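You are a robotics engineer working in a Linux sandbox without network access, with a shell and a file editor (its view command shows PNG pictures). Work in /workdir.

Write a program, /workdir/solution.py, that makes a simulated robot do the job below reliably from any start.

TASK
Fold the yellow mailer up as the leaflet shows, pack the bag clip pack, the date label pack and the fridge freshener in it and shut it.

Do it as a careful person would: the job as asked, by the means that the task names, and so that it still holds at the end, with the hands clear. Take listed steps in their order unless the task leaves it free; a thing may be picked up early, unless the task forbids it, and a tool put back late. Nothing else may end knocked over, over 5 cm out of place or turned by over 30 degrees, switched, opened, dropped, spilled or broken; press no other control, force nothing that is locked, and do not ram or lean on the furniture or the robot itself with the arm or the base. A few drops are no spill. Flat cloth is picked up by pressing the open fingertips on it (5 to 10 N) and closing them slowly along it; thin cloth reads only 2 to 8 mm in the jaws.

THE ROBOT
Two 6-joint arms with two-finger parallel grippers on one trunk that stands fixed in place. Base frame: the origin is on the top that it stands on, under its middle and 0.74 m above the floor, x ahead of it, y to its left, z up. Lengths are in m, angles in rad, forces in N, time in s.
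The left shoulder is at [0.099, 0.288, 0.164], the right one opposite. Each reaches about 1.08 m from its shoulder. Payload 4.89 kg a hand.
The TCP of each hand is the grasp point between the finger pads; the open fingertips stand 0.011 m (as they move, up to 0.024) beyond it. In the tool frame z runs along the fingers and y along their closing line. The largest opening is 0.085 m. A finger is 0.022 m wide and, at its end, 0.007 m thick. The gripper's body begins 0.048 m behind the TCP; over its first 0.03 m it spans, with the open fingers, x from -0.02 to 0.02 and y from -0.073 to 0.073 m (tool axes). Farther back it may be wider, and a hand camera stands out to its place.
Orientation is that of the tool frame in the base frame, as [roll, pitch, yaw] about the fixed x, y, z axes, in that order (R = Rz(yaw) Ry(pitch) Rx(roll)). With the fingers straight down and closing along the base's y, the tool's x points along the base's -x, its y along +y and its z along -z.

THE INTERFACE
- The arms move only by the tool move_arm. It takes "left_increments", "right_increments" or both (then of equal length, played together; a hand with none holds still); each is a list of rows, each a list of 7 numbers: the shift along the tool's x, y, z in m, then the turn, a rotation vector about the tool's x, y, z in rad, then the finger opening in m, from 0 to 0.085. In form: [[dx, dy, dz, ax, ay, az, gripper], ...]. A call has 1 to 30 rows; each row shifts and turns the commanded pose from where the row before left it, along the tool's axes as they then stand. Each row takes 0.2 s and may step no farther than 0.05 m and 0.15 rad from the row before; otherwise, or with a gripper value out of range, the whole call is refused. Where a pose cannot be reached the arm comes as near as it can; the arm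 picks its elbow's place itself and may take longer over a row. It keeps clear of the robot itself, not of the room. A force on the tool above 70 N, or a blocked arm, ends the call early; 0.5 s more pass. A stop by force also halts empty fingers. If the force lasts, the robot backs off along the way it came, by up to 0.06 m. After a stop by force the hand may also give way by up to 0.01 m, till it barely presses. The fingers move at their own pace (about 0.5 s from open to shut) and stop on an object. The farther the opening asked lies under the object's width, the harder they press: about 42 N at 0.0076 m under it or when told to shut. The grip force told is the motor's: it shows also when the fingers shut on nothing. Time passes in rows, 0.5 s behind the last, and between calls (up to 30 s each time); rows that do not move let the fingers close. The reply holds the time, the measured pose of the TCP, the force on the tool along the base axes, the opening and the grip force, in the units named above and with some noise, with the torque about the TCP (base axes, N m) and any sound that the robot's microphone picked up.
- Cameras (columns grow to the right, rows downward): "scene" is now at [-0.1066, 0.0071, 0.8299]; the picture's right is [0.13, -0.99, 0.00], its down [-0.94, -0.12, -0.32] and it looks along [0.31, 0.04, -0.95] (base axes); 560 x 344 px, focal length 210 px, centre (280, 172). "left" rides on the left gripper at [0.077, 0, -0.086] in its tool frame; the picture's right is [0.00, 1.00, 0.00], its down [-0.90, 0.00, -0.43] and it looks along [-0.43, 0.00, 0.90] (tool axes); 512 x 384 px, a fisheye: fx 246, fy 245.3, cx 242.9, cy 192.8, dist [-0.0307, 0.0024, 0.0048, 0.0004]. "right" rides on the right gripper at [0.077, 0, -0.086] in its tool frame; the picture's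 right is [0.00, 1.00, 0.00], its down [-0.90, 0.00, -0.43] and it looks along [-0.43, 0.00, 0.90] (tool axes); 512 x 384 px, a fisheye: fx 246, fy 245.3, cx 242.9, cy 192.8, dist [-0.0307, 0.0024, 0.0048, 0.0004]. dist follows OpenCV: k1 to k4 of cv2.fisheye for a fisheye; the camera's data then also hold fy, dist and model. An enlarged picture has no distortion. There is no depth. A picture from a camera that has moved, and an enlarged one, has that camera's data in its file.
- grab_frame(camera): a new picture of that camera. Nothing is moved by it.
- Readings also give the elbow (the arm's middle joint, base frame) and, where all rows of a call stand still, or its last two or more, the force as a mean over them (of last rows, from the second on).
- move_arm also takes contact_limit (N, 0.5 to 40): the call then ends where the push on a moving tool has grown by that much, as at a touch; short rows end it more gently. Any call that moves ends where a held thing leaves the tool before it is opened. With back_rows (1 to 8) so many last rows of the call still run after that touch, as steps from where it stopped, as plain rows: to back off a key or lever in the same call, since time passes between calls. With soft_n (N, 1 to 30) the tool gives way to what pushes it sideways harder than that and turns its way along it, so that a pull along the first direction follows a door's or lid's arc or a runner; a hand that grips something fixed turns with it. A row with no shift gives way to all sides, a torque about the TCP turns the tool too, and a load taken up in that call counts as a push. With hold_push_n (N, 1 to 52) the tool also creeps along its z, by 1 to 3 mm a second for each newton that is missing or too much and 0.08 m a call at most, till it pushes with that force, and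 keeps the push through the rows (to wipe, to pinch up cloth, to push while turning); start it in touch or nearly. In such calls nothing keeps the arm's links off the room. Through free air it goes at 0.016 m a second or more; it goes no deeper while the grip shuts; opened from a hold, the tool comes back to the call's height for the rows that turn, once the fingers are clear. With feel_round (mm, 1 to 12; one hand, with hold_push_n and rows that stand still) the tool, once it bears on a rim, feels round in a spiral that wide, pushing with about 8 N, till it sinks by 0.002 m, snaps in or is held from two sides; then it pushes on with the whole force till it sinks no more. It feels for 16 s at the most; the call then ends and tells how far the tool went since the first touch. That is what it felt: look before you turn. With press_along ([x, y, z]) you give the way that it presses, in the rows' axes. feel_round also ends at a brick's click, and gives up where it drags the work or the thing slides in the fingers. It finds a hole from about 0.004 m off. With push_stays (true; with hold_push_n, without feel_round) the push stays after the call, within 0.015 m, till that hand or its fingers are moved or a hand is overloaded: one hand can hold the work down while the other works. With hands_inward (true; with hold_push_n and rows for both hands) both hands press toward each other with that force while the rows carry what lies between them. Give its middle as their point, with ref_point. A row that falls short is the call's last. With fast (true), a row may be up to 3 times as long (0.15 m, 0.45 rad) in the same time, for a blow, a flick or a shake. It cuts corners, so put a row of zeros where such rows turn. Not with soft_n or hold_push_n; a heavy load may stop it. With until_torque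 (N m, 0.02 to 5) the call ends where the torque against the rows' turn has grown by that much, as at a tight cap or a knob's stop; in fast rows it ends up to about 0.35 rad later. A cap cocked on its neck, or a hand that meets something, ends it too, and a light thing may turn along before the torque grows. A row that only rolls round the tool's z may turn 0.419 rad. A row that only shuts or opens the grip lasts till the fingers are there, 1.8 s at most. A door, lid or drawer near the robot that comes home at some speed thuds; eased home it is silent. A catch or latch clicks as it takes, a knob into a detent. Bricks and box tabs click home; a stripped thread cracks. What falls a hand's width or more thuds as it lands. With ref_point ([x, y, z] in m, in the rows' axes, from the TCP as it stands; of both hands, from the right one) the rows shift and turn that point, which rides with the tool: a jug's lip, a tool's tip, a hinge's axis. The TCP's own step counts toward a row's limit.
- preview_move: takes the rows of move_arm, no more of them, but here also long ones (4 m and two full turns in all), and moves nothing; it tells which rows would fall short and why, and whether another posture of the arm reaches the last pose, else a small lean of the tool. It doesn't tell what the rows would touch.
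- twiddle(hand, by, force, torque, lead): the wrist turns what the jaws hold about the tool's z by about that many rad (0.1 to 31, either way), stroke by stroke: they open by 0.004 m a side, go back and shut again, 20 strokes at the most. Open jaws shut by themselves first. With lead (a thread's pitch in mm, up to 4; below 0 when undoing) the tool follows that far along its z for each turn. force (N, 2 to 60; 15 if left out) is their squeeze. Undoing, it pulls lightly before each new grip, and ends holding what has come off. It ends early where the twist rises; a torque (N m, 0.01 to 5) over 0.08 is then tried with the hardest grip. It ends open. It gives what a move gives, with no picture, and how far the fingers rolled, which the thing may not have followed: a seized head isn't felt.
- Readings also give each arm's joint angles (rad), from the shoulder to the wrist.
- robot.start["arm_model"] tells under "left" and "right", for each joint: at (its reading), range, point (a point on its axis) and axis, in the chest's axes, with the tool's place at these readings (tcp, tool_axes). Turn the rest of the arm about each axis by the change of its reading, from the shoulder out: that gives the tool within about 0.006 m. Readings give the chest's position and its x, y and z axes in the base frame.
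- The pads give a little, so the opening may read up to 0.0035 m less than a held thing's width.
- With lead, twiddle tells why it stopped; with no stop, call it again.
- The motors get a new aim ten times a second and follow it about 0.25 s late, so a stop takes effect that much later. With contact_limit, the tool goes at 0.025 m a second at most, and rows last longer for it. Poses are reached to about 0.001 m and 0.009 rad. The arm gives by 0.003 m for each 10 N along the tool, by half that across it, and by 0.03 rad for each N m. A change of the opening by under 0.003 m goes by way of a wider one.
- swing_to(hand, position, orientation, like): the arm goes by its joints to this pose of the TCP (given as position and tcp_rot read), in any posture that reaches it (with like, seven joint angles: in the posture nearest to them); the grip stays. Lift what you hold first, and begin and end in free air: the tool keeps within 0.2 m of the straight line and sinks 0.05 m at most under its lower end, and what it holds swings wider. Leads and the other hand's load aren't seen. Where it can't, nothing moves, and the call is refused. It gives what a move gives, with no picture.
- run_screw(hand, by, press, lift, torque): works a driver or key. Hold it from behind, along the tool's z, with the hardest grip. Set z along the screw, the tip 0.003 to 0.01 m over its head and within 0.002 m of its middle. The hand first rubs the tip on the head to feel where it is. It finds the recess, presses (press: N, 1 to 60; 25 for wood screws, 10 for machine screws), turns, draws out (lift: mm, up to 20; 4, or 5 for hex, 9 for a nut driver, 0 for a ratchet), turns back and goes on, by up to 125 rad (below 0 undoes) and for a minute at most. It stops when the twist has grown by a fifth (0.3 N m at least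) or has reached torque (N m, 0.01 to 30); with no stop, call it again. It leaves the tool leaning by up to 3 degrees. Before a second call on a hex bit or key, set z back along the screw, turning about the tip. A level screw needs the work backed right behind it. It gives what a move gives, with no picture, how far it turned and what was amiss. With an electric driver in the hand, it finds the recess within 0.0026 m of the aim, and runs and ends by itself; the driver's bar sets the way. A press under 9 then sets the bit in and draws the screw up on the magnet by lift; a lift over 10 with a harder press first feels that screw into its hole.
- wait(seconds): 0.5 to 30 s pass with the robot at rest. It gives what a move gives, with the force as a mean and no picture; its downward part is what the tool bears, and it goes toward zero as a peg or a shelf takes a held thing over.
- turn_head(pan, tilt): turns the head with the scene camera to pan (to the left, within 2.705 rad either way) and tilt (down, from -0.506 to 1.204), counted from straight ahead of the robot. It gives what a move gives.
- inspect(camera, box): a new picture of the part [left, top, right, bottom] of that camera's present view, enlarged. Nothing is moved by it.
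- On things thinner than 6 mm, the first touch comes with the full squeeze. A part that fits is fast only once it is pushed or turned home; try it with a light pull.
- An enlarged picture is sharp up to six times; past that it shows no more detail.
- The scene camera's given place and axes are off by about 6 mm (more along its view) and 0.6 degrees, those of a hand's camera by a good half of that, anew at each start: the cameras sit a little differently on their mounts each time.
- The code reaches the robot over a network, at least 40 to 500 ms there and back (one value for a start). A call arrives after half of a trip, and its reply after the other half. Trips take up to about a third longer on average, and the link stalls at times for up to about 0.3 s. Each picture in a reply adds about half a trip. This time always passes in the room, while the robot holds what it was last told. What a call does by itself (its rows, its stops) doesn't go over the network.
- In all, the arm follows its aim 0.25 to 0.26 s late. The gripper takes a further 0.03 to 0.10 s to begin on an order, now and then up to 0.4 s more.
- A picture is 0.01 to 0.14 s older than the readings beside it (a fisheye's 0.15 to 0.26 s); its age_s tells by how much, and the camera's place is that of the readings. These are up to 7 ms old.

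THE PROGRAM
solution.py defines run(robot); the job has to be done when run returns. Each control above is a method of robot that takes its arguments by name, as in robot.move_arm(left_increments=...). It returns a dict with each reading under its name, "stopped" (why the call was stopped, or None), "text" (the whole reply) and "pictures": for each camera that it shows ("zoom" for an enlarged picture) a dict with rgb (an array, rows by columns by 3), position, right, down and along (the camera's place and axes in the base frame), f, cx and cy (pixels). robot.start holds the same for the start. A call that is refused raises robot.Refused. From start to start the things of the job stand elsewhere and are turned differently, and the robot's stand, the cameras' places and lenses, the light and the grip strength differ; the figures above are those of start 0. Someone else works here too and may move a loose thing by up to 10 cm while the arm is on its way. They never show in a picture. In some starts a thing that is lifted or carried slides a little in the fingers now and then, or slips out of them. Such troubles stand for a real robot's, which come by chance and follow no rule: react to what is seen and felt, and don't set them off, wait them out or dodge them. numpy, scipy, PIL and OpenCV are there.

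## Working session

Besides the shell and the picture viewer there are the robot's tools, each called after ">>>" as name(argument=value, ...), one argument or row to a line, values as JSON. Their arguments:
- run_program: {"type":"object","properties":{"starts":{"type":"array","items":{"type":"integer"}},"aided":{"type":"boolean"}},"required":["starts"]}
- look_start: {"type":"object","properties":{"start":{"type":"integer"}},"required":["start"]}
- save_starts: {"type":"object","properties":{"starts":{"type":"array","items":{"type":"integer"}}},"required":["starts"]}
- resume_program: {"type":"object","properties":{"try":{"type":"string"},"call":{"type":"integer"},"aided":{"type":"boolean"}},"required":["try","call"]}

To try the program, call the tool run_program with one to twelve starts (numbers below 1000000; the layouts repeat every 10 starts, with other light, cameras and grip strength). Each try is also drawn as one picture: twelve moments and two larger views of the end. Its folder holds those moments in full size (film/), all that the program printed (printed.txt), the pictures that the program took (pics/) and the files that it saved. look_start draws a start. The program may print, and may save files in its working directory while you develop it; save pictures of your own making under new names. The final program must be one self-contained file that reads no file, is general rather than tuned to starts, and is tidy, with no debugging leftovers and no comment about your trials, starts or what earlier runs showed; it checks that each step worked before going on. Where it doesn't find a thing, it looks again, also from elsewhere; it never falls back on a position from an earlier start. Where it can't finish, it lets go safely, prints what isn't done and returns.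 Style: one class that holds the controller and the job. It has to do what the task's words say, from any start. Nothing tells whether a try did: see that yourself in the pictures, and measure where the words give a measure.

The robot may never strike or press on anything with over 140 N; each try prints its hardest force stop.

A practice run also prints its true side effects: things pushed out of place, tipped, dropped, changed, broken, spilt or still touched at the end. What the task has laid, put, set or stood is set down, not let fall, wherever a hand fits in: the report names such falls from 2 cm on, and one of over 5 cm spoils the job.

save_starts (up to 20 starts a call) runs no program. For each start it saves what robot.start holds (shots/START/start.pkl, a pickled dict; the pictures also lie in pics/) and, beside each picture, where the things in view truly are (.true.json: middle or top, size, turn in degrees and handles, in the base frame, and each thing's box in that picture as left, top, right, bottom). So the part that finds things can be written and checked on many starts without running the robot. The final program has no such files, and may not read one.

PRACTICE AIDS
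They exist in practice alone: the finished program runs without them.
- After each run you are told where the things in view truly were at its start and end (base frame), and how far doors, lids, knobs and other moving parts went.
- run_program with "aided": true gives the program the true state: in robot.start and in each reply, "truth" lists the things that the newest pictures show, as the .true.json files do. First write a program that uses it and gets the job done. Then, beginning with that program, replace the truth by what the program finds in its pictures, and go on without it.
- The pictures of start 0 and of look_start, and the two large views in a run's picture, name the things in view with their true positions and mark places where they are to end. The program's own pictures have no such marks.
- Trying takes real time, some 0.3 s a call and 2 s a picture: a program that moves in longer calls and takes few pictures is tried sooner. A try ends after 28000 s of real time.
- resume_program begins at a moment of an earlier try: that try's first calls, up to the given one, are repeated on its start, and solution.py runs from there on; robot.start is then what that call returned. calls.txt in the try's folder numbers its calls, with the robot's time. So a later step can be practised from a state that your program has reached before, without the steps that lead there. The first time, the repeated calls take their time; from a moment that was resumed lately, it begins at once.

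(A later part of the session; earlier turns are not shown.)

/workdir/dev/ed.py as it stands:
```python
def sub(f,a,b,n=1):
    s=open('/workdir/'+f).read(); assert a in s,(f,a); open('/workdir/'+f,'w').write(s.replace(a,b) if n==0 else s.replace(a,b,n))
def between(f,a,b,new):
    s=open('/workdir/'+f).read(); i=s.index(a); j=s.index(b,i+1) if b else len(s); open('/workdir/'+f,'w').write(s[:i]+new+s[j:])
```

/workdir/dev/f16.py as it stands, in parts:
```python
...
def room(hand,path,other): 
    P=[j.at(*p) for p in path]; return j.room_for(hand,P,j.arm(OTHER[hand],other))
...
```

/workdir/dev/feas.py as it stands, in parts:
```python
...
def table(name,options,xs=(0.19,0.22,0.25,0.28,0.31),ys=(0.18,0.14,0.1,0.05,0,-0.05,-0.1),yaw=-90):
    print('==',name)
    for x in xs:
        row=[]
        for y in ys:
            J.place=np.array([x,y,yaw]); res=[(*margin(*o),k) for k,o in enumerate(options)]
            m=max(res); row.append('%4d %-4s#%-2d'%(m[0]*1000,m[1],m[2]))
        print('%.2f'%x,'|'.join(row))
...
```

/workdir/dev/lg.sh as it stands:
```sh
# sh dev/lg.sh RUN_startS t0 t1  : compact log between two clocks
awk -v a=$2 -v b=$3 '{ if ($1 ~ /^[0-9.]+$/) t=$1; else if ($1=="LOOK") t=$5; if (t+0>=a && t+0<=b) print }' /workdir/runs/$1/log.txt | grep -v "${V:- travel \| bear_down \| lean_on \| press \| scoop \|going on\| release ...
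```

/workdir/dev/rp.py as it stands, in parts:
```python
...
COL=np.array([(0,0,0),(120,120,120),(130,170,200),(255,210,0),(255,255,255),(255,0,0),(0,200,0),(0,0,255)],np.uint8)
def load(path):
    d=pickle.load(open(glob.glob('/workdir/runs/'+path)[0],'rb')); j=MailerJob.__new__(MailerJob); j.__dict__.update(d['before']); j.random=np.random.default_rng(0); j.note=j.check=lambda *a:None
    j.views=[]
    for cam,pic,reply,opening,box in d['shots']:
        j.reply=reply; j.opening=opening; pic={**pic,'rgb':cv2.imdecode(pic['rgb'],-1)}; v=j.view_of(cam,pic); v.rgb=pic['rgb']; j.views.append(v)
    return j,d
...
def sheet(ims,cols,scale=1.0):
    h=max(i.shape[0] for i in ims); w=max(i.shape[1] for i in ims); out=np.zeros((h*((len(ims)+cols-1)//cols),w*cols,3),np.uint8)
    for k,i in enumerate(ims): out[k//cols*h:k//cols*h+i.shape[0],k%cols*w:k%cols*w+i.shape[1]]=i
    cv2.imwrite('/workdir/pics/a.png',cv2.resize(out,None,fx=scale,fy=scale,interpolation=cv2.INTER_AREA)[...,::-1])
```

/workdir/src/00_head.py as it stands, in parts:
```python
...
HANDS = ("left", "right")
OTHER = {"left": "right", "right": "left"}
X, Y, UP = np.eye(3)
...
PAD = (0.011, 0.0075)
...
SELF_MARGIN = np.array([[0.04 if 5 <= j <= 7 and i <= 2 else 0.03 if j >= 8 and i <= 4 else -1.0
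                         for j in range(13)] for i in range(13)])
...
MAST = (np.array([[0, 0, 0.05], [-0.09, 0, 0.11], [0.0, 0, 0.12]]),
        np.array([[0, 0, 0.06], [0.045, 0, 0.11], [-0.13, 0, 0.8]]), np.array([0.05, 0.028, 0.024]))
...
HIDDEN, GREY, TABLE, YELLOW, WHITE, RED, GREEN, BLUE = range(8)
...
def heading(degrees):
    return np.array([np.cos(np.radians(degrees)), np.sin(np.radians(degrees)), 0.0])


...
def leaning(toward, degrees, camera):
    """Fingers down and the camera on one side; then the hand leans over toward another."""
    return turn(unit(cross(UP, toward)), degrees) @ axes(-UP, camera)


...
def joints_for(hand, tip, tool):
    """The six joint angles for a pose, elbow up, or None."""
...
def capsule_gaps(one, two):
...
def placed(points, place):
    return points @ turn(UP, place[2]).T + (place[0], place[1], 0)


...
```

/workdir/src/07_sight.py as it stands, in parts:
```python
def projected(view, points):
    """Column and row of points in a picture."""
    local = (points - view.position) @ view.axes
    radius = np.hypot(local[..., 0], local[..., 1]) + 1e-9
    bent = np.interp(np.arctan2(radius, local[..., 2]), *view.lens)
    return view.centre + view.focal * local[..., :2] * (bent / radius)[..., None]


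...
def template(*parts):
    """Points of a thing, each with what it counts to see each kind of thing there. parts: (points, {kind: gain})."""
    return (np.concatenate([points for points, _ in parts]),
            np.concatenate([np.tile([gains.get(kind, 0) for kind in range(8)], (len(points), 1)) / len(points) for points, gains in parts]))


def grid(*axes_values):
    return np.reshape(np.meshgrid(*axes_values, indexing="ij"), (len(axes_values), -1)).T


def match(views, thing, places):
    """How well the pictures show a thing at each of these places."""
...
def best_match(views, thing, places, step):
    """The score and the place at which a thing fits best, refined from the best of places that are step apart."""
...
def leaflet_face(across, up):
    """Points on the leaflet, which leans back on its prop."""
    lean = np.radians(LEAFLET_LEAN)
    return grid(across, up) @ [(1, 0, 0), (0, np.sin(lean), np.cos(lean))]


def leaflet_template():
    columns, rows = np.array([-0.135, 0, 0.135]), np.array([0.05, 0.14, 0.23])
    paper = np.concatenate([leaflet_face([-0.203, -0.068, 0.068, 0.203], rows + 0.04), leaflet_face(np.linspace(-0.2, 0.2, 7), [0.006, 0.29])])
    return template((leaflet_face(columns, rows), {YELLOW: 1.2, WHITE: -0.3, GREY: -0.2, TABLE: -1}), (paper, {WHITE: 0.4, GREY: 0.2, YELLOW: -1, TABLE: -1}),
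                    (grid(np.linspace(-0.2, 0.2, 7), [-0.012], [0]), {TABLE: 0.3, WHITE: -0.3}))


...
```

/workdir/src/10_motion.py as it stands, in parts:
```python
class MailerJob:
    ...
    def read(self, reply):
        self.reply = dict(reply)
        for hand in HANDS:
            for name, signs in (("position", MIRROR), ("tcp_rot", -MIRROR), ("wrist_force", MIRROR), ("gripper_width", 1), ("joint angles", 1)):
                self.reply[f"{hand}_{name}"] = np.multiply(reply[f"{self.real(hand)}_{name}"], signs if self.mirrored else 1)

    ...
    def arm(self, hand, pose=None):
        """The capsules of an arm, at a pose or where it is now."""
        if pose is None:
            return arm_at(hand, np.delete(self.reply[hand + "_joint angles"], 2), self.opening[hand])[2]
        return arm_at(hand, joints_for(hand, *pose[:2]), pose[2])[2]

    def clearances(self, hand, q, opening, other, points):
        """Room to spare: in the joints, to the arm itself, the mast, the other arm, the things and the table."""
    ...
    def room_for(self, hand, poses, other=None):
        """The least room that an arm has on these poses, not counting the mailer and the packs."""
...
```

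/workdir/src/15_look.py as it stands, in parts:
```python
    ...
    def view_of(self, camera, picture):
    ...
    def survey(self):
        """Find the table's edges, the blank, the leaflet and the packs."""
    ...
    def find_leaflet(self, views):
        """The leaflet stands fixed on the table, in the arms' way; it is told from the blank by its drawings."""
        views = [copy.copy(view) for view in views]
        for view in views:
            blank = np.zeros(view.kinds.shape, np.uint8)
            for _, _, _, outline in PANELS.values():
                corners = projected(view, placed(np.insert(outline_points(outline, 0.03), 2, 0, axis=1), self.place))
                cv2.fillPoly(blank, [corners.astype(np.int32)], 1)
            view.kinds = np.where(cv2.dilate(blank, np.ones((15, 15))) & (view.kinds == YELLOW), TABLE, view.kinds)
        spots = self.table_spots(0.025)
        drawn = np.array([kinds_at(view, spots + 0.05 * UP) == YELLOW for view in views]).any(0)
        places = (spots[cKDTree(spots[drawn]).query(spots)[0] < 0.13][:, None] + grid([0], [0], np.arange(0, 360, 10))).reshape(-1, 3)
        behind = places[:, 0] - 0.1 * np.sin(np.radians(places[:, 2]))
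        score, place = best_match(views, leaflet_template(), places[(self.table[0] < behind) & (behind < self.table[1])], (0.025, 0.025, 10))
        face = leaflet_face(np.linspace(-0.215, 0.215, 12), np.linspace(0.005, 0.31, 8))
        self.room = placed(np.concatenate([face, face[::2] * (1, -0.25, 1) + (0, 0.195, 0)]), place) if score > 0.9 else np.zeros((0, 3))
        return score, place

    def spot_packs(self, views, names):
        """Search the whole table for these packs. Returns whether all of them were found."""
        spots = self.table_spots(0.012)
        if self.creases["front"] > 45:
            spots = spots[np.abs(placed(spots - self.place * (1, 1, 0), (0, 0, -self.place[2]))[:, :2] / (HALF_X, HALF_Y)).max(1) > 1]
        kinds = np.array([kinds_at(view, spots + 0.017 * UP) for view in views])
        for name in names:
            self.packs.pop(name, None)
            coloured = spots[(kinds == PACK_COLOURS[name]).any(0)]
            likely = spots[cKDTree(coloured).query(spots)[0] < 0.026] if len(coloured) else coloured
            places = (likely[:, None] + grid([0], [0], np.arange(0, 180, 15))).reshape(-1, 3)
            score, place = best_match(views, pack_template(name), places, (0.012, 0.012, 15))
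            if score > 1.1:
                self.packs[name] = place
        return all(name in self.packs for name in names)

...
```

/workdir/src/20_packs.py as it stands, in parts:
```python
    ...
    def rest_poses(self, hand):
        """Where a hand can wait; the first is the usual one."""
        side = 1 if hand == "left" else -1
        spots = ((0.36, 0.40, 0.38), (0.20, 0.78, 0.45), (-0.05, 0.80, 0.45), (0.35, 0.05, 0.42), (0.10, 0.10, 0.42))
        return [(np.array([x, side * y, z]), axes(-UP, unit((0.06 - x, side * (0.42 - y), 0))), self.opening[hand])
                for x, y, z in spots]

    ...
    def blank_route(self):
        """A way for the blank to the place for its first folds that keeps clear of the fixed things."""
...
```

```bash
cd /workdir && grep -n "STROKE\|LOOK.*locate\|LOOK.*confirm\|TRUTH locate\|RETRY" runs/066_start21/log.txt | cut -c1-170 | head -32; grep "slide_blank [lr]" runs/066_start21/log.txt | tail -8 | cut -c1-140;  grep -c . runs/066_start24/log.txt; grep -n "TRUTH locate" runs/066_start24/log.txt | tail -2
```

```text
12:  LOOK 1 locate clock 29.1 pics 3 cpu 1 share 0.91 err [-0.4  1.8 -0.4]
13:  TRUTH locate M[-2.  0.  2.]/116.0/t0
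50:STROKE [  0.1686  -0.0802 115.6332] 40 40 [(array([-60., -93.,   5.]), np.float64(-0.4)), (array([60., 93.,  5.]), np.float64(-0.4))]
53:  LOOK 6 confirm clock 134.4 pics 3 cpu 1 share 0.88 err [-0.4  1.8 -0.4]
65:  LOOK 7 locate clock 187.8 pics 8 cpu 11 share 0.12 err [-134.   51.  103.]
66:  TRUTH locate M[ 51. 134.   2.]/167.0/t0
67:  note RETRY the mailer is not seen well enough ['lay_out', 'slide_blank', 'locate', 'record', 'locate', 'expect']
73:  LOOK 8 locate clock 216.4 pics 8 cpu 12 share 0.15 err [-134.   51.  103.]
74:  TRUTH locate M[ 51. 134.   2.]/167.0/t0
75:  note RETRY the mailer is not seen well enough ['locate', 'record', 'locate', 'expect']
82:  LOOK 9 locate clock 256.1 pics 9 cpu 15 share 0.16 err [-134.   51.  103.]
83:  TRUTH locate M[ 51. 134.   2.]/167.0/t0
84:  note RETRY the mailer is not seen well enough ['locate', 'record', 'locate', 'expect']
90:  LOOK 10 locate clock 285.4 pics 8 cpu 12 share 0.17 err [-134.   51.  103.]
91:  TRUTH locate M[ 51. 134.   2.]/167.0/t0
92:  note RETRY the mailer is not seen well enough ['locate', 'record', 'locate', 'expect']
99:  LOOK 11 locate clock 331.2 pics 9 cpu 16 share 0.17 err [-134.   51.  103.]
100:  TRUTH locate M[ 51. 134.   2.]/167.0/t0
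101:  note RETRY the mailer is not seen well enough ['locate', 'record', 'locate', 'expect']
107:  LOOK 12 locate clock 360.4 pics 8 cpu 12 share 0.16 err [-134.   51.  103.]
108:  TRUTH locate M[ 51. 134.   2.]/167.0/t0
109:  note RETRY the mailer is not seen well enough ['locate', 'record', 'locate', 'expect']
114:  LOOK 13 locate clock 383.9 pics 7 cpu 9 share 0.15 err [-134.   51.  103.]
115:  TRUTH locate M[ 51. 134.   2.]/167.0/t0
116:  note RETRY the mailer is not seen well enough ['locate', 'record', 'locate', 'expect']
123:  LOOK 14 locate clock 421.7 pics 9 cpu 14 share 0.13 err [-134.   51.  103.]
124:  TRUTH locate M[ 51. 134.   2.]/167.0/t0
125:  note RETRY the mailer is not seen well enough ['locate', 'record', 'locate', 'expect']
138.2 slide_blank l [-61 -91   6] e [-1.2  1.7  4.3] F [ 3  5 13] w0.0  
138.2 slide_blank r [60 91  6] e [ 0.5 -1.8  4.2] F [-1  4 13] w0.2  
148.3 slide_blank l [292 -66   4] e [-0.7  0.4  2.8] F [ 1 -4 13] w0.0  
148.3 slide_blank r [ 100 -185    6] e [-3.2 -3.   5. ] F [-6  5 18] w0.2  
149.8 slide_blank l [-60 -94  63] e [ 0.3 -1.   1.8] F [-1  0  0] w0.0  
149.8 slide_blank r [61 95 62] e [0.9 1.9 0.6] F [-1 -1  0] w0.2  
116
94:  TRUTH locate M[ 2. -2.  2.]/73.0/t0
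101:  TRUTH locate M[ 2. -2.  2.]/73.0/t0
```

View /workdir/runs/066_start21/film.png

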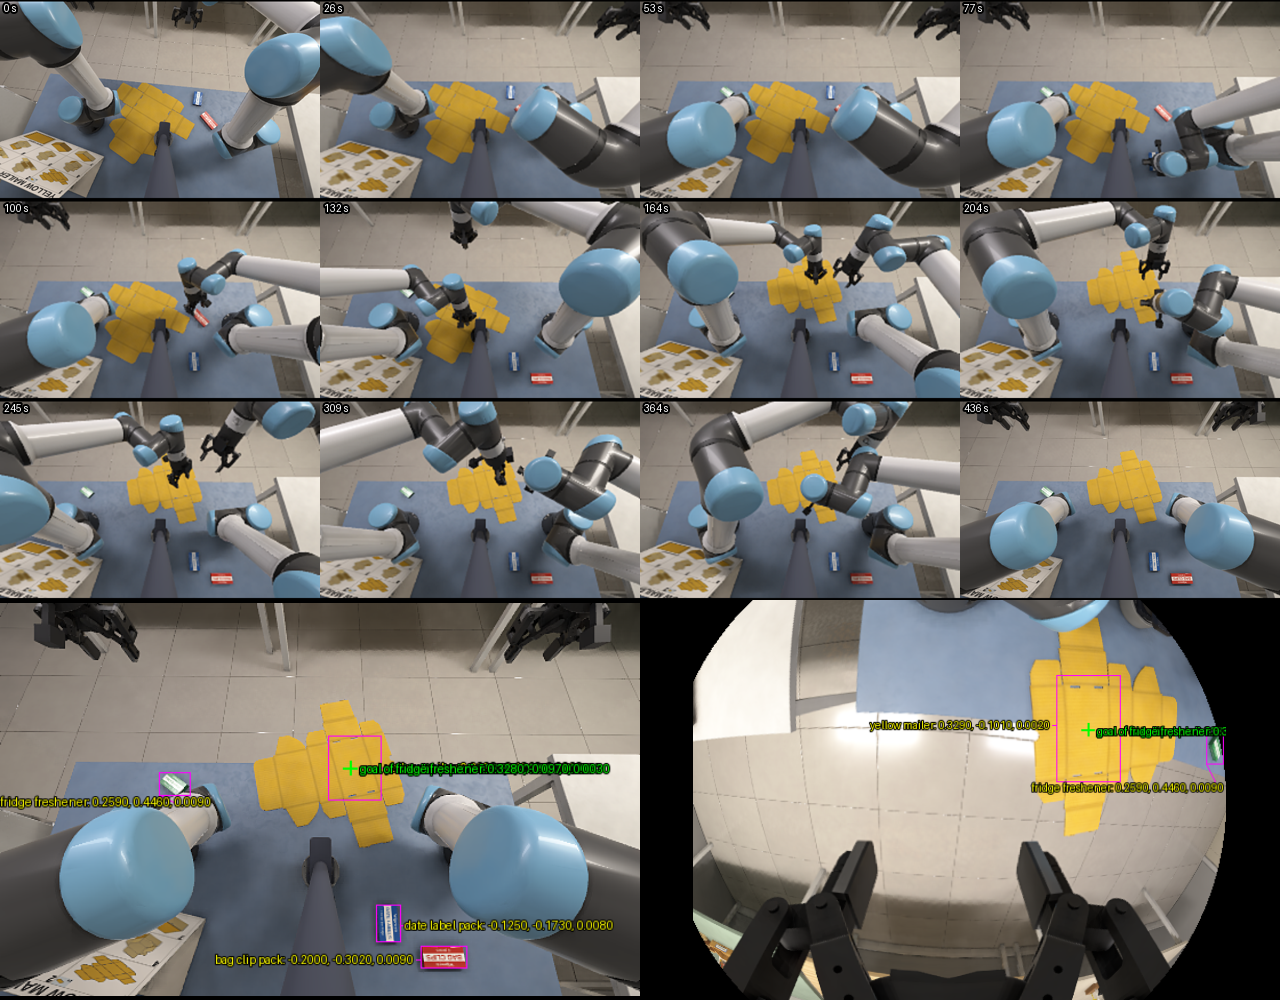

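```bash
cd /workdir && for s in 20 22 23 25 26 27 28 29; do echo == $s; awk '/MARK 2/{exit} /STROKE/{print} /LOOK.*locate/{print}' runs/066_start$s/log.txt | sed 's/array//g; s/np.float64//g; s/  */ /g; s/clock [0-9.]* //; s/cpu [0-9]* //; s/[()]//g' | cut -c1-120 | tail -n +2; done
```

```text
== 20
STROKE [ 0.237 -0.0621 70.1113] 19 42 [[122., 190., 5.], -0.4, [-124., -88., 5.], -0.4]
 LOOK 8 locate pics 3 share 0.92 err [-0.3 1.5 -0. ]
STROKE [ 0.1767 0.0545 29.9737] 31 31 [[-60., 93., 5.], -0.4, [124., -88., 5.], -0.2]
 LOOK 11 locate pics 3 share 0.86 err [-0.7 0.8 0.1]
STROKE [ 0.1953 0.1288 -36.8936] 15 15 [[-60., -93., 5.], -0.4, [124., 88., 5.], -0.2]
 LOOK 13 locate pics 3 share 0.85 err [0.5 0.2 0.3]
STROKE [ 0.1975 0.1562 -72.6892] 6 6 [[-124., 88., 5.], -0.4, [218., 0., 5.], -0.2]
 LOOK 15 locate pics 3 share 0.88 err [-0.4 0.7 -0.2]
STROKE [ 0.1996 0.1527 -85.224 ] 3 3 [[-124., 88., 5.], -0.2, [218., 0., 5.], -0.2]
 LOOK 17 locate pics 3 share 0.88 err [-0.3 1.5 0.5]
== 22
STROKE [ 0.1984 0.024 102.9518] 34 55 [[140., -0., 5.], -0.4, [-140., 0., 5.], -0.2]
 LOOK 7 locate pics 3 share 0.84 err [-5.1 1.5 0.2]
STROKE [ 0.2349 0.1165 178.1782] 19 24 [[-60., -93., 5.], -0.4, [122., 190., 5.], -0.4]
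 LOOK 9 locate pics 3 share 0.84 err [-4.2 -2.1 -0.7]
STROKE [ 0.2218 0.1429 227.3036] 12 12 [[-140., -0., 5.], -0.4, [140., 0., 5.], -0.2]
 LOOK 11 locate pics 3 share 0.86 err [-3.4 -0.3 -0. ]
STROKE [ 0.2186 0.1487 252.9698] 6 6 [[-124., 88., 5.], -0.2, [218., 0., 5.], -0.2]
 LOOK 13 locate pics 3 share 0.86 err [-4. 0.5 0.2]
STROKE [ 0.202 0.1525 265.1919] 3 3 [[-124., 88., 5.], -0.2, [218., 0., 5.], -0.2]
 LOOK 15 locate pics 3 share 0.87 err [-3.7 0.3 -0.2]
== 23
STROKE [ 0.2344 -0.0678 103.5517] 40 43 [[124., -88., 5.], -0.4, [-124., 88., 5.], -0.4]
 LOOK 6 locate pics 3 share 0.84 err [ 0.8 -1.4 0.2]
STROKE [ 0.2378 0.1276 235.1808] 10 10 [[-140., -0., 5.], -0.4, [218., 0., 5.], -0.4]
 LOOK 8 locate pics 3 share 0.90 err [ 1.1 -1.6 -0.4]
STROKE [ 0.2121 0.1464 257.6253] 5 5 [[-124., 88., 5.], -0.2, [218., 0., 5.], -0.2]
 LOOK 10 locate pics 3 share 0.89 err [ 1.3 -0.6 -0.3]
STROKE [ 0.2003 0.1514 266.7494] 2 2 [[-124., 88., 5.], -0.2, [218., -0., 5.], -0.2]
 LOOK 12 locate pics 3 share 0.88 err [ 1.7 -0.7 0. ]
== 25
STROKE [ 0.1922 -0.019 -72.3961] 16 16 [[-124., 88., 5.], -0.2, [218., -0., 5.], -0.2]
 LOOK 8 locate pics 3 share 0.86 err [ 1.1 -3.4 -0.3]
STROKE [ 0.1931 0.1226 -87.2795] 4 4 [[ 50., 272., 5.], -0.2, [ 60., -93., 5.], -0.2]
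 LOOK 10 locate pics 3 share 0.88 err [ 0.5 -4.8 -0. ]
== 26
STROKE [ 0.1703 -0.0633 -115.1242] 19 19 [[-50., 272., 5.], -0.2, [140., 0., 5.], -0.2]
 LOOK 7 locate pics 3 share 0.93 err [ 1.8 -0.3 -0.1]
STROKE [ 0.1918 -0.0473 -101.1173] 18 18 [[-124., 88., 5.], -0.2, [218., -0., 5.], -0.2]
 LOOK 9 locate pics 3 share 0.89 err [ 0.4 0.7 -0.2]
STROKE [ 0.2094 0.1227 -95.1921] 4 4 [[ 50., 272., 5.], -0.2, [ 60., -93., 5.], -0.2]
 LOOK 11 locate pics 3 share 0.90 err [ 1.5 -0.4 -0.4]
STROKE [ 0.2005 0.1456 -91.3656] 2 2 [[ 50., 272., 5.], -0.2, [124., -88., 5.], -0.2]
 LOOK 13 locate pics 3 share 0.88 err [ 1.3 -0.9 -0.3]
== 27
STROKE [ 0.0427 -0.1735 -93.4327] 29 29 [[-124., 88., 5.], -0.4, [122., 190., 5.], -0.2]
 LOOK 5 locate pics 3 share 0.85 err [ 3.9 -1. 0.1]
STROKE [ 0.1879 0.123 -88.9416] 4 4 [[ 50., 272., 5.], -0.2, [ 60., -93., 5.], -0.2]
 LOOK 7 locate pics 3 share 0.90 err [ 3.3 -1.2 0.2]
== 28
STROKE [ 0.1808 -0.0679 -111.5112] 20 20 [[-50., 272., 5.], -0.2, [140., 0., 5.], -0.2]
 LOOK 7 locate pics 3 share 0.92 err [ 2. -2.8 0. ]
STROKE [ 0.214 0.1142 -100.9875] 5 5 [[-124., 88., 5.], -0.2, [218., -0., 5.], -0.2]
 LOOK 9 locate pics 3 share 0.88 err [ 1. -2.5 0.1]
STROKE [ 0.201 0.1425 -92.8905] 2 2 [[ 50., 272., 5.], -0.2, [124., -88., 5.], -0.2]
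 LOOK 11 locate pics 3 share 0.90 err [ 2.4 -2.9 0.4]
== 29
STROKE [ 0.2 0.0074 79.4915] 19 44 [[124., 88., 5.], -0.4, [-124., -88., 5.], -0.4]
 LOOK 10 locate pics 3 share 0.91 err [-0.7 0.4 0. ]
STROKE [ 0.1893 -0.0566 69.0144] 16 41 [[122., 190., 5.], -0.4, [-124., -88., 5.], -0.4]
 LOOK 14 locate pics 3 share 0.91 err [-2.9 -1. -0.2]
STROKE [ 0.1831 0.025 23.7776] 30 30 [[-60., 93., 5.], -0.4, [ 60., -93., 5.], -0.4]
 LOOK 16 locate pics 3 share 0.83 err [-3.1 -0.1 0.3]
STROKE [ 0.2069 0.1209 -31.7074] 16 16 [[-60., 93., 5.], -0.4, [124., -88., 5.], -0.2]
 LOOK 18 locate pics 3 share 0.83 err [-2.9 0.6 -0.2]
STROKE [ 0.2111 0.1406 -70.2004] 6 6 [[-124., 88., 5.], -0.4, [218., -0., 5.], -0.2]
 LOOK 20 locate pics 3 share 0.88 err [-2.3 -1.7 0. ]
STROKE [ 0.2077 0.1443 -83.9902] 3 3 [[-124., 88., 5.], -0.2, [218., 0., 5.], -0.2]
 LOOK 22 locate pics 3 share 0.87 err [-1.5 -1.7 -0.1]
STROKE [ 0.2025 0.1483 -87.0867] 2 2 [[-124., 88., 5.], -0.2, [218., 0., 5.], -0.2]
 LOOK 24 locate pics 3 share 0.85 err [-2.1 -1.2 -0.4]
```

```bash
cd /workdir && cat > /tmp/a.py <<'E'
exec(open('/workdir/dev/rp.py').read())
j,d=load(sorted(glob.glob('/workdir/runs/066_start24/looks/*locate*'))[-1][len('/workdir/runs/'):])
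j.__dict__.update(d['after']); print(j.place, j.table, j.packs)
route=j.blank_route(); print(route[::6])
near, far = j.table[:2]
spots = [np.array([side * x, y, 0]) for side in (1, -1) for x, y in ((0.218, 0), (0.14, 0), (0.124, -0.088), (0.124, 0.088), (0.122, 0.19), (0.06, -0.093), (0.05, 0.272),(0.06, 0.093), (0.06, 0))]
for hand in HANDS:
    away = j.arm(OTHER[hand], j.rest_poses(OTHER[hand])[2])
    for spot in spots:
        o=[]
        for lean, side in ((25, 15), (22, 50), (22, -20),(22,90),(22,-60),(22,-100),(22,130),(22,180)):
            tool=leaning(heading(side), lean, -X); n=0
            for place in route[:20:3]:
                pose=(placed(spot, place) + np.abs(tool[2, :2]) @ PAD * UP, tool, 0.0)
                if not near + 0.02 < pose[0][0] < far - 0.02 or j.room_for(hand, [pose], away) < 0.008: break
                n+=1
            o.append(n)
        if max(o): print(hand, spot[:2], placed(spot,route[0])[:2], o)
E
python3 /tmp/a.py
```

```text
[ 0.186 -0.161 72.613] (np.float64(-0.2599999999999997), np.float64(0.3800000000000009), np.float64(-0.8299999999999996), np.float64(0.5300000000000016)) {'fridge freshener': array([ 0.274, -0.495, 50.55 ]), 'bag clip pack': array([-0.15 ,  0.225, 90.   ]), 'date label pack': array([ -0.2  ,   0.075, 135.   ])}
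[[  0.186  -0.161  72.613]
 [  0.193  -0.091  72.613]
 [  0.201  -0.021  72.613]
 [  0.209   0.048  72.613]
 [  0.21    0.06   52.782]
 [  0.21    0.06   28.985]
 [  0.21    0.06    5.188]
 [  0.21    0.06  -18.609]
 [  0.21    0.06  -42.406]
 [  0.21    0.06  -66.203]
 [  0.21    0.06  -90.   ]
 [  0.199   0.129 -90.   ]]
left [0.218 0.   ] [0.251 0.047] [7, 7, 7, 2, 7, 7, 2, 3]
left [0.14 0.  ] [ 0.228 -0.028] [7, 7, 7, 4, 7, 7, 4, 5]
left [ 0.124 -0.088] [ 0.307 -0.069] [7, 7, 7, 7, 7, 7, 7, 7]
left [0.124 0.088] [ 0.139 -0.016] [7, 4, 7, 0, 1, 1, 0, 0]
left [ 0.06  -0.093] [ 0.292 -0.132] [7, 7, 7, 7, 7, 7, 7, 7]
left [0.06  0.093] [ 0.115 -0.076] [7, 0, 7, 0, 3, 2, 0, 0]
left [0.06 0.  ] [ 0.204 -0.104] [7, 7, 7, 6, 7, 7, 6, 3]
left [-0.14  0.  ] [ 0.144 -0.295] [7, 7, 0, 6, 0, 0, 0, 0]
left [-0.124 -0.088] [ 0.233 -0.306] [7, 7, 7, 7, 0, 0, 7, 7]
left [-0.124  0.088] [ 0.065 -0.253] [6, 5, 0, 0, 0, 0, 0, 0]
left [-0.122  0.19 ] [-0.032 -0.221] [3, 0, 4, 0, 0, 0, 0, 0]
left [-0.06  -0.093] [ 0.256 -0.246] [7, 7, 7, 7, 7, 7, 7, 7]
left [-0.05   0.272] [-0.089 -0.128] [0, 0, 0, 0, 1, 2, 0, 0]
left [-0.06   0.093] [ 0.079 -0.191] [5, 3, 5, 0, 6, 5, 0, 0]
left [-0.06  0.  ] [ 0.168 -0.218] [7, 7, 7, 7, 7, 7, 4, 3]
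```

```bash
cd /workdir && grep -h leaflet runs/066_start2?/log.txt | sed 's/np.float64//; s/array//' | cut -c1-90 | paste - - - | cut -c1-200; cat >> /tmp/a.py <<'E'
pose=(np.array([.3,-.1,.01]),leaning(heading(15),25,-X),0)
print(j.clearances('right',joints_for('right',*pose[:2]),0,j.arm('left',j.rest_poses('left')[2]),j.room), j.walls, j.room[[0,7,88,95]])
E
python3 /tmp/a.py | tail -5; tail -5 runs/066_start24/log.txt | cut -c1-330
```

```text
  leaflet ((2.541025641025641), ([-0.0574,  0.4076, 78.75  ]))	  leaflet ((2.383516483516484), ([ -0.0602,  -0.4402, 100.1   ]))	  leaflet ((3.3095238095238093), ([ -0.057 ,  -0.4185, 100.6   ]))
  leaflet ((6.934065934065934), ([ -0.059,  -0.44 , 100.   ]))	  leaflet ((1.8787545787545787), ([-0.07  ,  0.4825, 76.3   ]))	  leaflet ((1.5029304029304031), ([ -0.0635,  -0.5205, 103.1   ]))
  leaflet ((1.5553113553113556), ([ -0.0602,  -0.522 , 104.9   ]))	  leaflet ((3.015018315018315), ([-0.078 ,  0.4215, 80.6   ]))	  leaflet ((2.3065934065934064), ([-0.0727, -0.445 , 98.8   ]))
  leaflet ((3.226739926739927), ([-0.0782, -0.4247, 99.3   ]))	  leaflet ((2.120512820512821), ([-0.0685,  0.4295, 84.4   ]))	  leaflet ((1.833089133089133), ([-0.0697, -0.433 , 95.6   ]))
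  leaflet ((2.3051282051282054), ([-0.0725, -0.4285, 95.    ]))	  leaflet ((0.9658119658119659), ([-0.0762,  0.4825, 75.    ]))	  leaflet ((0.9230769230769231), ([-0.1325, -0.3832,  3.2   ]))
  leaflet ((1.5538461538461539), ([ -0.235 ,  -0.4425, 347.5   ]))	  leaflet ((3.8496947496947502), ([  0.3273,  -0.4525, 259.4   ]))	  leaflet ((7.765323565323564), ([  0.3335,  -0.4367, 258.1   ]))
  leaflet ((10.273870573870575), ([  0.3335,  -0.4367, 258.1   ]))	  leaflet ((4.256654456654457), ([  0.3825,  -0.4915, 257.6   ]))	  leaflet ((7.34126984126984), ([  0.3858,  -0.4632, 258.7   ]))
  leaflet ((4.066666666666666), ([  0.255 ,  -0.6097, 256.9   ]))	  leaflet ((6.935897435897436), ([  0.258 ,  -0.6085, 257.5   ]))	  leaflet ((4.452503052503053), ([  0.352 ,  -0.5497, 258.8   ]))
  leaflet ((8.417948717948718), ([  0.349 ,  -0.5535, 260.    ]))	  leaflet ((2.878754578754579), ([-0.0738,  0.4024, 84.7   ]))	  leaflet ((2.627106227106227), ([-0.0757, -0.3992, 96.3   ]))
  leaflet ((3.425641025641026), ([-0.0757, -0.426 , 96.2   ]))		
left [-0.06  0.  ] [ 0.168 -0.218] [7, 7, 7, 7, 7, 7, 4, 3]
[ 0.141  0.073  0.191  0.424 -0.037  0.009] (-0.3, np.float64(0.830000000000001)) [[-0.444 -0.394  0.004]
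 [-0.411 -0.245  0.268]
 [-0.025 -0.487  0.004]
 [ 0.008 -0.338  0.268]]
right joints allow a turn about the tool's z of: [0.0, -3.84]
chest position: [0.0, -0.0001, 0.164]
che
147.1 travel r [-176 -238  380] e [ 0.3 -0.2 -0.1] F [0 0 0] w70.5  
END 147.1
```

```bash
cd /workdir && cat > /tmp/a.py <<'E'
exec(open('/workdir/dev/rp.py').read())
d=pickle.load(open('/workdir/runs/066_start24/survey.pkl','rb')); j0,d0=load('066_start24/looks/001*'); j=j0; j.views=[]
print(len(d['shots']))
for cam,pic,reply,opening,box in d['shots']:
    j.reply=reply; j.opening=opening; pic={**pic,'rgb':cv2.imdecode(pic['rgb'],-1)}; v=j.view_of(cam,pic); v.rgb=pic['rgb']; j.views.append(v)
V=j.views[-12:]
ims=[]
T=leaflet_template()
for v in V:
    print(v.camera, v.rgb.shape, match([v],T,np.array([[-.075,-.48,100.5],[-.235,-.4425,347.5]])))
for v in [V[0],V[1],V[5],V[6],V[7],V[11]]:
    im=v.rgb.copy(); k=COL[v.kinds]
    for p in projected(v,placed(T[0],(-.075,-.48,100.5))): cv2.circle(k,tuple(p.astype(int).tolist()),3,(255,0,255),-1)
    ims+=[cv2.resize(im,(420,300)),cv2.resize(k,(420,300))]
sheet(ims,4,.8)
E
python3 /tmp/a.py
```

```text
18
scene (344, 560, 3) [0.351 0.252]
scene (344, 560, 3) [0.171 0.408]
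scene (344, 560, 3) [0.013 0.408]
scene (344, 560, 3) [0. 0.]
left (384, 512, 3) [0. 0.]
right (384, 512, 3) [0. 0.]
scene (344, 560, 3) [0.081 0.229]
scene (344, 560, 3) [0.066 0.369]
scene (344, 560, 3) [0.035 0.369]
scene (344, 560, 3) [0. 0.]
left (384, 512, 3) [0. 0.]
right (384, 512, 3) [0.043 0.   ]
```

View /workdir/pics/a.png

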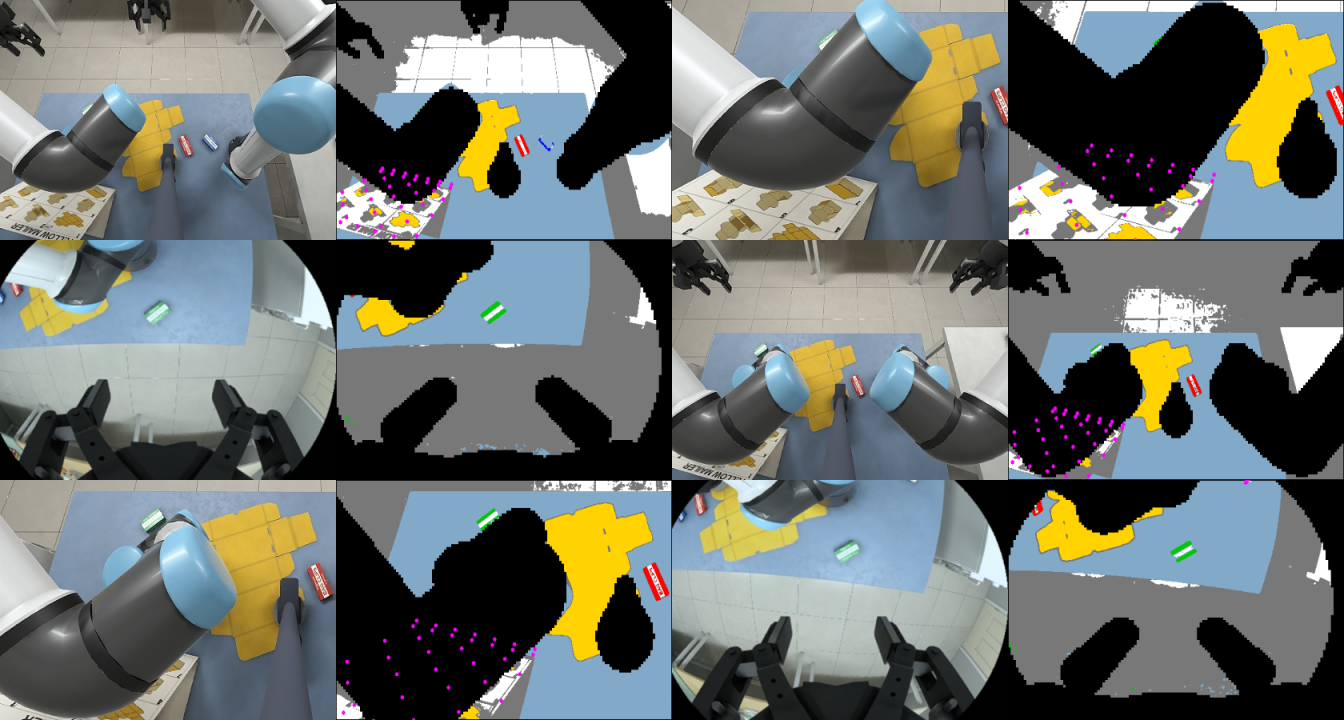

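```bash
cd /workdir && cat > dev/e1.py <<'E'
exec(open('/workdir/dev/ed.py').read())
between('src/15_look.py', '        places = (spots[cKDTree(spots[drawn])', '    def spot_packs', '''        spots = spots[cKDTree(spots[drawn]).query(spots)[0] < 0.13]
        # It stands along one of the table's long edges and faces the other one.
        spots[:, 2] = np.where(spots[:, 0] < np.mean(self.table[:2]), 90, 270)
        places = (spots[:, None] + grid([0], [0], np.arange(-30, 31, 10))).reshape(-1, 3)
        score, place = best_match(views, leaflet_template(), places, (0.025, 0.025, 10))
        face = leaflet_face(np.linspace(-0.215, 0.215, 12), np.linspace(0.005, 0.31, 8))
        self.room = placed(np.concatenate([face, face[::2] * (1, -0.25, 1) + (0, 0.195, 0)]), place) if score > 0.5 else np.zeros((0, 3))
        return score, place

''')
sub('src/07_sight.py', 'template((leaflet_face(columns, rows), {YELLOW: 1.2, WHITE: -0.3, GREY: -0.2, TABLE: -1})', 'template((drawings, {YELLOW: 1.6, WHITE: -0.1, GREY: 0.1, TABLE: -1})')
sub('src/07_sight.py', '''    paper = np.conc''', '''    drawings = leaflet_face(np.r_[columns - 0.012, columns + 0.012], np.r_[rows - 0.008, rows + 0.008])
    paper = np.conc''')
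E
python3 dev/e1.py; cat > /tmp/a.py <<'E'
exec(open('/workdir/dev/rp.py').read())
LEAF={0:(-.06,.443,81),1:(-.073,.51,78),2:(-.072,.425,80.5),3:(-.055,.43,84),4:(-.075,.48,79.5),9:(-.068,.40,84),5:(.334,-.43,259),6:(.373,-.478,258),7:(.253,-.595,256),8:(.35,-.548,259.5)}
def one(p):
    run=p.split('/')[3]; n=int(run.split('start')[1])%10
    d=pickle.load(open(p,'rb')); j,d0=load(run+'/looks/001*'); j.views=[]
    for cam,pic,reply,opening,box in d['shots']:
        j.reply=reply; j.opening=opening; pic={**pic,'rgb':cv2.imdecode(pic['rgb'],-1)}; v=j.view_of(cam,pic); j.views.append(v)
    V=j.views[6:] if j.mirrored else j.views
    t=np.array(LEAF[n]); t=t*(1,-1,-1)+(0,0,180) if j.mirrored else t
    o=[]
    for k in range(6,len(V)+1,6):
        s,pl=j.find_leaflet(V[:k]); o.append('%.1f %s'%(s,np.round((pl-t)*(1000,1000,1))))
    return run+' '+' | '.join(o)
from multiprocessing import Pool
for r in Pool(2).map(one,sorted(glob.glob('/workdir/runs/06[56]*/survey.pkl'))): print(r)
E
python3 /tmp/a.py
```

```text
065_start10 4.8 [-5. -6. -0.] | 5.5 [-7.  0.  0.] | 11.6 [-5. -4. -0.]
065_start11 3.7 [-3. 15.  0.] | 4.0 [-3. 15.  0.]
065_start12 4.9 [  4. -24.  -1.] | 5.9 [  3. -20.  -0.]
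065_start14 3.1 [-6. -2.  1.] | 3.3 [-6. -2.  1.]
065_start15 7.5 [  5. -14.   1.] | 14.7 [ 6. -9.  0.] | 18.0 [ 6. -3.  0.]
065_start17 2.7 [  1. -12.   1.] | 7.0 [  1. -12.   1.] | 8.7 [  1. -12.   1.]
065_start18 5.0 [ 8.  5. -0.] | 10.0 [ 4. 14. -1.]
065_start19 3.7 [ 2.  2. -1.] | 5.1 [ 2.  8. -1.] | 9.7 [ 2.  7. -1.]
066_start20 4.4 [1. 9. 0.] | 5.7 [1. 9. 1.] | 11.8 [1. 9. 1.]
066_start21 2.9 [ 5. -3.  0.] | 3.0 [ 4.  2. -0.]
066_start22 4.6 [-4. -3. -1.] | 6.1 [-6.  2. -1.]
066_start23 3.7 [-16. -20.  -0.] | 4.4 [-14.   0.   0.]
066_start24 1.4 [-0. 10.  8.] | 1.7 [-4.  6.  3.]
066_start25 5.7 [-1. -4. -1.] | 11.7 [-2. -8. -0.] | 15.3 [-2. -8. -0.]
066_start26 6.9 [11.  2.  1.] | 12.2 [10.  2.  0.]
066_start27 6.3 [  5. -10.   1.] | 11.4 [ 7. -2.  1.]
066_start28 7.6 [ 2.  4. -1.] | 14.4 [ 2.  6. -1.]
066_start29 5.0 [ -4. -18.  -1.] | 6.7 [-7. -8. -1.]
```

```bash
cd /workdir && cat > /tmp/a.py <<'E'
exec(open('/workdir/dev/rp.py').read())
j,d=load('066_start29/looks/054*')
q=np.delete(j.reply['left_joint angles'],2); print(q, j.aim['left'], j.opening)
arm=j.arm('left'); print((capsule_gaps(arm,MAST)*1000).round().T); print(((capsule_gaps(arm,arm)-SELF_MARGIN).min(1)*1000).round())
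print(arm[0].T.round(3)); print(arm[1].T.round(3))
sheet([v.rgb for v in j.views[:2]],2)
E
python3 /tmp/a.py; grep -h "would meet\|out of reach" runs/06[0-6]*/log.txt | grep -o "row [0-9]*: [a-z' ]*" | sed 's/row [0-9]*//' | sort | uniq -c; grep -l "robot's body" runs/0[56]*/log.txt
```

```text
[ 1.585 -0.325  2.189  1.918  1.655  0.569] (array([-0.056,  0.068,  0.194]), array([[-0.526,  0.847,  0.084],
       [ 0.846,  0.531, -0.056],
       [-0.092,  0.041, -0.995]])) {'left': 0.067, 'right': 0.056999999999999995}
[[309. 323. 342. 648. 348. 343. 325. 256. 177. 180. 114. 112. 218.]
 [327. 336. 347. 637. 322. 320. 290. 222. 143. 136.  67.  91. 181.]
 [335. 337. 353. 479. 150. 118.  20.  17.  16.  37.  50.  52.  74.]]
[216. 204. 170. 382.  64. 920. 920. 920. 920. 962. 976. 976. 956.]
[[ 0.06   0.022 -0.078  0.035  0.055  0.063 -0.077 -0.08  -0.073 -0.014 -0.088 -0.028 -0.088]
 [ 0.42   0.421  0.422  0.556  0.556  0.18   0.202  0.084  0.079  0.105  0.05   0.087  0.109]
 [ 0.     0.164  0.164  0.567  0.567  0.453  0.452  0.479  0.389  0.29   0.205  0.208  0.314]]
[[ 0.06  -0.098 -0.076 -0.085  0.05  -0.077 -0.079 -0.073 -0.066 -0.115 -0.105 -0.018 -0.109]
 [ 0.42   0.422  0.55   0.558  0.181  0.182  0.083  0.079  0.074  0.041  0.044  0.098  0.142]
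 [ 0.184  0.164  0.543  0.567  0.453  0.453  0.459  0.389  0.308  0.285  0.251  0.255  0.31 ]]
     23 : the arm would meet the robot's body
runs/065_start14/log.txt
runs/065_start19/log.txt
runs/066_start22/log.txt
runs/066_start24/log.txt
runs/066_start29/log.txt
```

View /workdir/runs/066_start29/film.png

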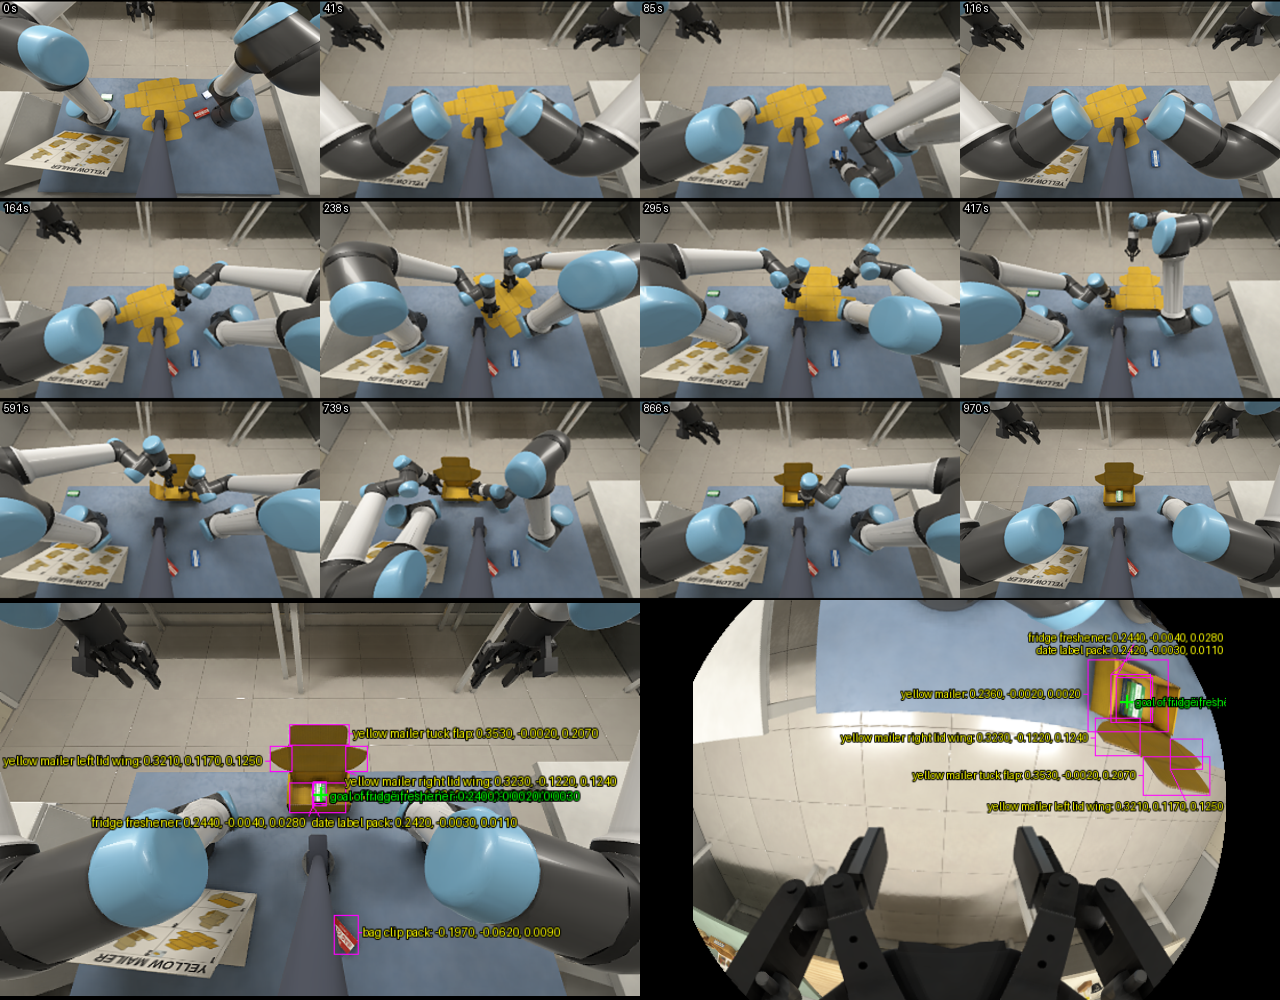

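```bash
cd /workdir && for r in 065_start14 065_start19 066_start22 066_start24; do grep -m2 "robot's body" runs/$r/log.txt | cut -c1-230; done; cat dev/dr.sh; sed -n 1,60p dev/dry.py | cut -c1-200
```

```text
79.1 set_down l [186 403  43] e [  8.4  -3.9 -16.1] F [0 0 0] w67.2   , approached as far as the arm can: row 3 (row 3: the arm would meet the robot's body; short by 0.018 m and 0.0 rad)
80.1 draw_back l [186 403  42] e [ 38.8 -20.4 -75.9] F [ 0  0 -1] w67.2   , approached as far as the arm can: row 1 (row 1: the arm would meet the robot's body; short by 0.015 m and 0.0 rad)
149.5 set_down l [-14 422  39] e [  3.8  -3.4 -22.4] F [0 0 1] w67.5   , approached as far as the arm can: row 3 (row 3: the arm would meet the robot's body; short by 0.007 m and 0.0 rad)
150.5 draw_back l [-14 422  39] e [ 19.4 -13.6 -87.5] F [0 0 0] w67.5   , approached as far as the arm can: row 1 (row 1: the arm would meet the robot's body; short by 0.012 m and 0.0 rad)
1222.3 fold_flap l [ -2  43 197] e [-1.6 -6.4 16.6] F [-1 -2  1] w3.6/40N H[ 0  1 16]  , approached as far as the arm can: row 12 (row 12: the arm would meet the robot's body; short by 0.006 m and 0.105 rad)
118.9 draw_back l [103 426 118] e [ 2.2  3.9 -9.7] F [ 1  0 -1] w72.5   , approached as far as the arm can: row 6 (row 6: the arm would meet the robot's body; short by 0.01 m and 0.0 rad)
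122.6 draw_back l [103 426 118] e [  4.7   9.3 -38.7] F [0 0 0] w72.5   , approached as far as the arm can: row 1 (row 1: the arm would meet the robot's body; short by 0.013 m and 0.0 rad)
cd /workdir; export OMP_NUM_THREADS=1 OPENBLAS_NUM_THREADS=1
echo $* | tr ' ' '\n' | xargs -P2 -I{} sh -c 'python3 dev/dry.py {} > /tmp/o{}.txt 2>&1'
for s in $*; do echo == $s; grep -h "${G:-STROKE\|FAIL\|RETRY\|PARK}" /tmp/d$s/log.txt | cut -c1-220; grep -v ^FAIL /tmp/o$s.txt | tail -4 | cut -c1-220; done
"""kinematic dry run: python3 dev/dry.py START"""
import os,sys,pickle
os.environ['START']=sys.argv[1]; os.makedirs('/tmp/d'+sys.argv[1],exist_ok=True); os.chdir('/tmp/d'+sys.argv[1])
exec(open('/workdir/solution.py').read())
class Fake:
    def __init__(s):
        s.start=pickle.load(open('/workdir/shots/%d/start.pkl'%(START%10),'rb')); s.now=dict(s.start); s.job=None; s.calls=0
    def move_arm(s,**k):
        n=dict(s.now); n['stopped']=None; n['text']=''; s.calls+=1; worst=(9,)
        count=0
        for h in HANDS:
            rows=k.get(h+'_increments')
            if not rows: continue
            p=np.array(n[h+'_position']); R=Rotation.from_euler('xyz',n[h+'_tcp_rot']).as_matrix(); count=len(rows)
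            for r in rows:
                assert np.linalg.norm(r[:3])<=0.05 and np.linalg.norm(r[3:6])<=0.15,r
                p=p+R@r[:3]; R=R@Rotation.from_rotvec(r[3:6]).as_matrix(); q=joints_for(h,p+TIP*R[:,2],R)
                assert q is not None
                if len([1 for x in HANDS if k.get(x+'_increments')])==1:
                    c=s.job.clearances(s.job.real(h),q,r[6],s.job.arm(OTHER[s.job.real(h)]),np.concatenate([s.job.room,[[0,0,0]]]))[:5]
                    worst=min(worst,(round(c.min(),3),'lim self mast other room'.split()[c.argmin()],h))
            n[h+'_position']=p; n[h+'_tcp_rot']=Rotation.from_matrix(R).as_euler('xyz'); n[h+'_joint angles']=np.insert(q,2,0); n[h+'_gripper_width']=r[6]
            n[h+'_wrist_force']=[0,0,0]
        if worst[0]<0.005: print('  tight',n['clock'],[f.name for f in __import__('traceback').extract_stack()[::-1] if f.name not in ('move','go','go_both','follow','move_arm')][:2],worst)
        n['clock']=round(n['clock']+0.2*count+0.8,2); s.now=n; return n
    def grab_frame(s,**k): return {}
    class Refused(Exception): pass
Dev.holds=lambda s,h,n: True
def press(s,h,pose,newtons=26): s.go(h,pose); s.reply[h+'_wrist_force']=[0,0,newtons]
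Dev.press=press
Dev.bear_down=Dev.lean_on=Dev.confirm=Dev.check=Dev.find_packs=lambda s,*a: None
Dev.take_aim=lambda s,h: None
Dev.save=lambda s: None
Dev.look_at_pack=lambda s,*a: True
def locate(s,trust=0): s.loose=()
Dev.locate=locate
def squeeze(s,h,t): s.go(h,s.shifted(h,0,0.0)); s.reply[h+'_gripper_width']=t; s.clicks+=0
Dev.squeeze=squeeze
_ex=MailerJob.expect
Dev.expect=staticmethod(lambda c,t: None if 'click' in t or 'agree' in t else _ex(c,t))
Dev.view=Dev.close_up=lambda s,*a: None
Dev.mailer_views=lambda s: []
Dev.fit=lambda s,*a: SimpleNamespace(place=s.place,share=1,mounts=s.mounts)
edges_found=lambda *a: np.ones(1)
Dev.calibrate=MailerJob.calibrate
def survey(s):
    s.go_both({hand: [s.shifted(hand, (-0.04, 0, 0.40 - s.aim[hand][0][2]))] for hand in HANDS}); s.look_around=lambda: []
    s.seed(); g=s.lookouts()
    for _ in range(int(os.environ.get('LOOKS',2))): next(g)
Dev.survey=survey
_sd=MailerJob.set_down
Dev.set_down=lambda s,*a: _sd(s,*a) or True
_i=Dev.__init__
def init(s,robot): _i(s,robot); robot.job=s
Dev.__init__=init
F=Fake(); t=time.time()
try: run(F)
finally: print('clock',F.now['clock'],'calls',F.calls,'cpu %.1f'%(time.time()-t),F.job.place,{k[:4]:v for k,v in F.job.packs.items()})
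```

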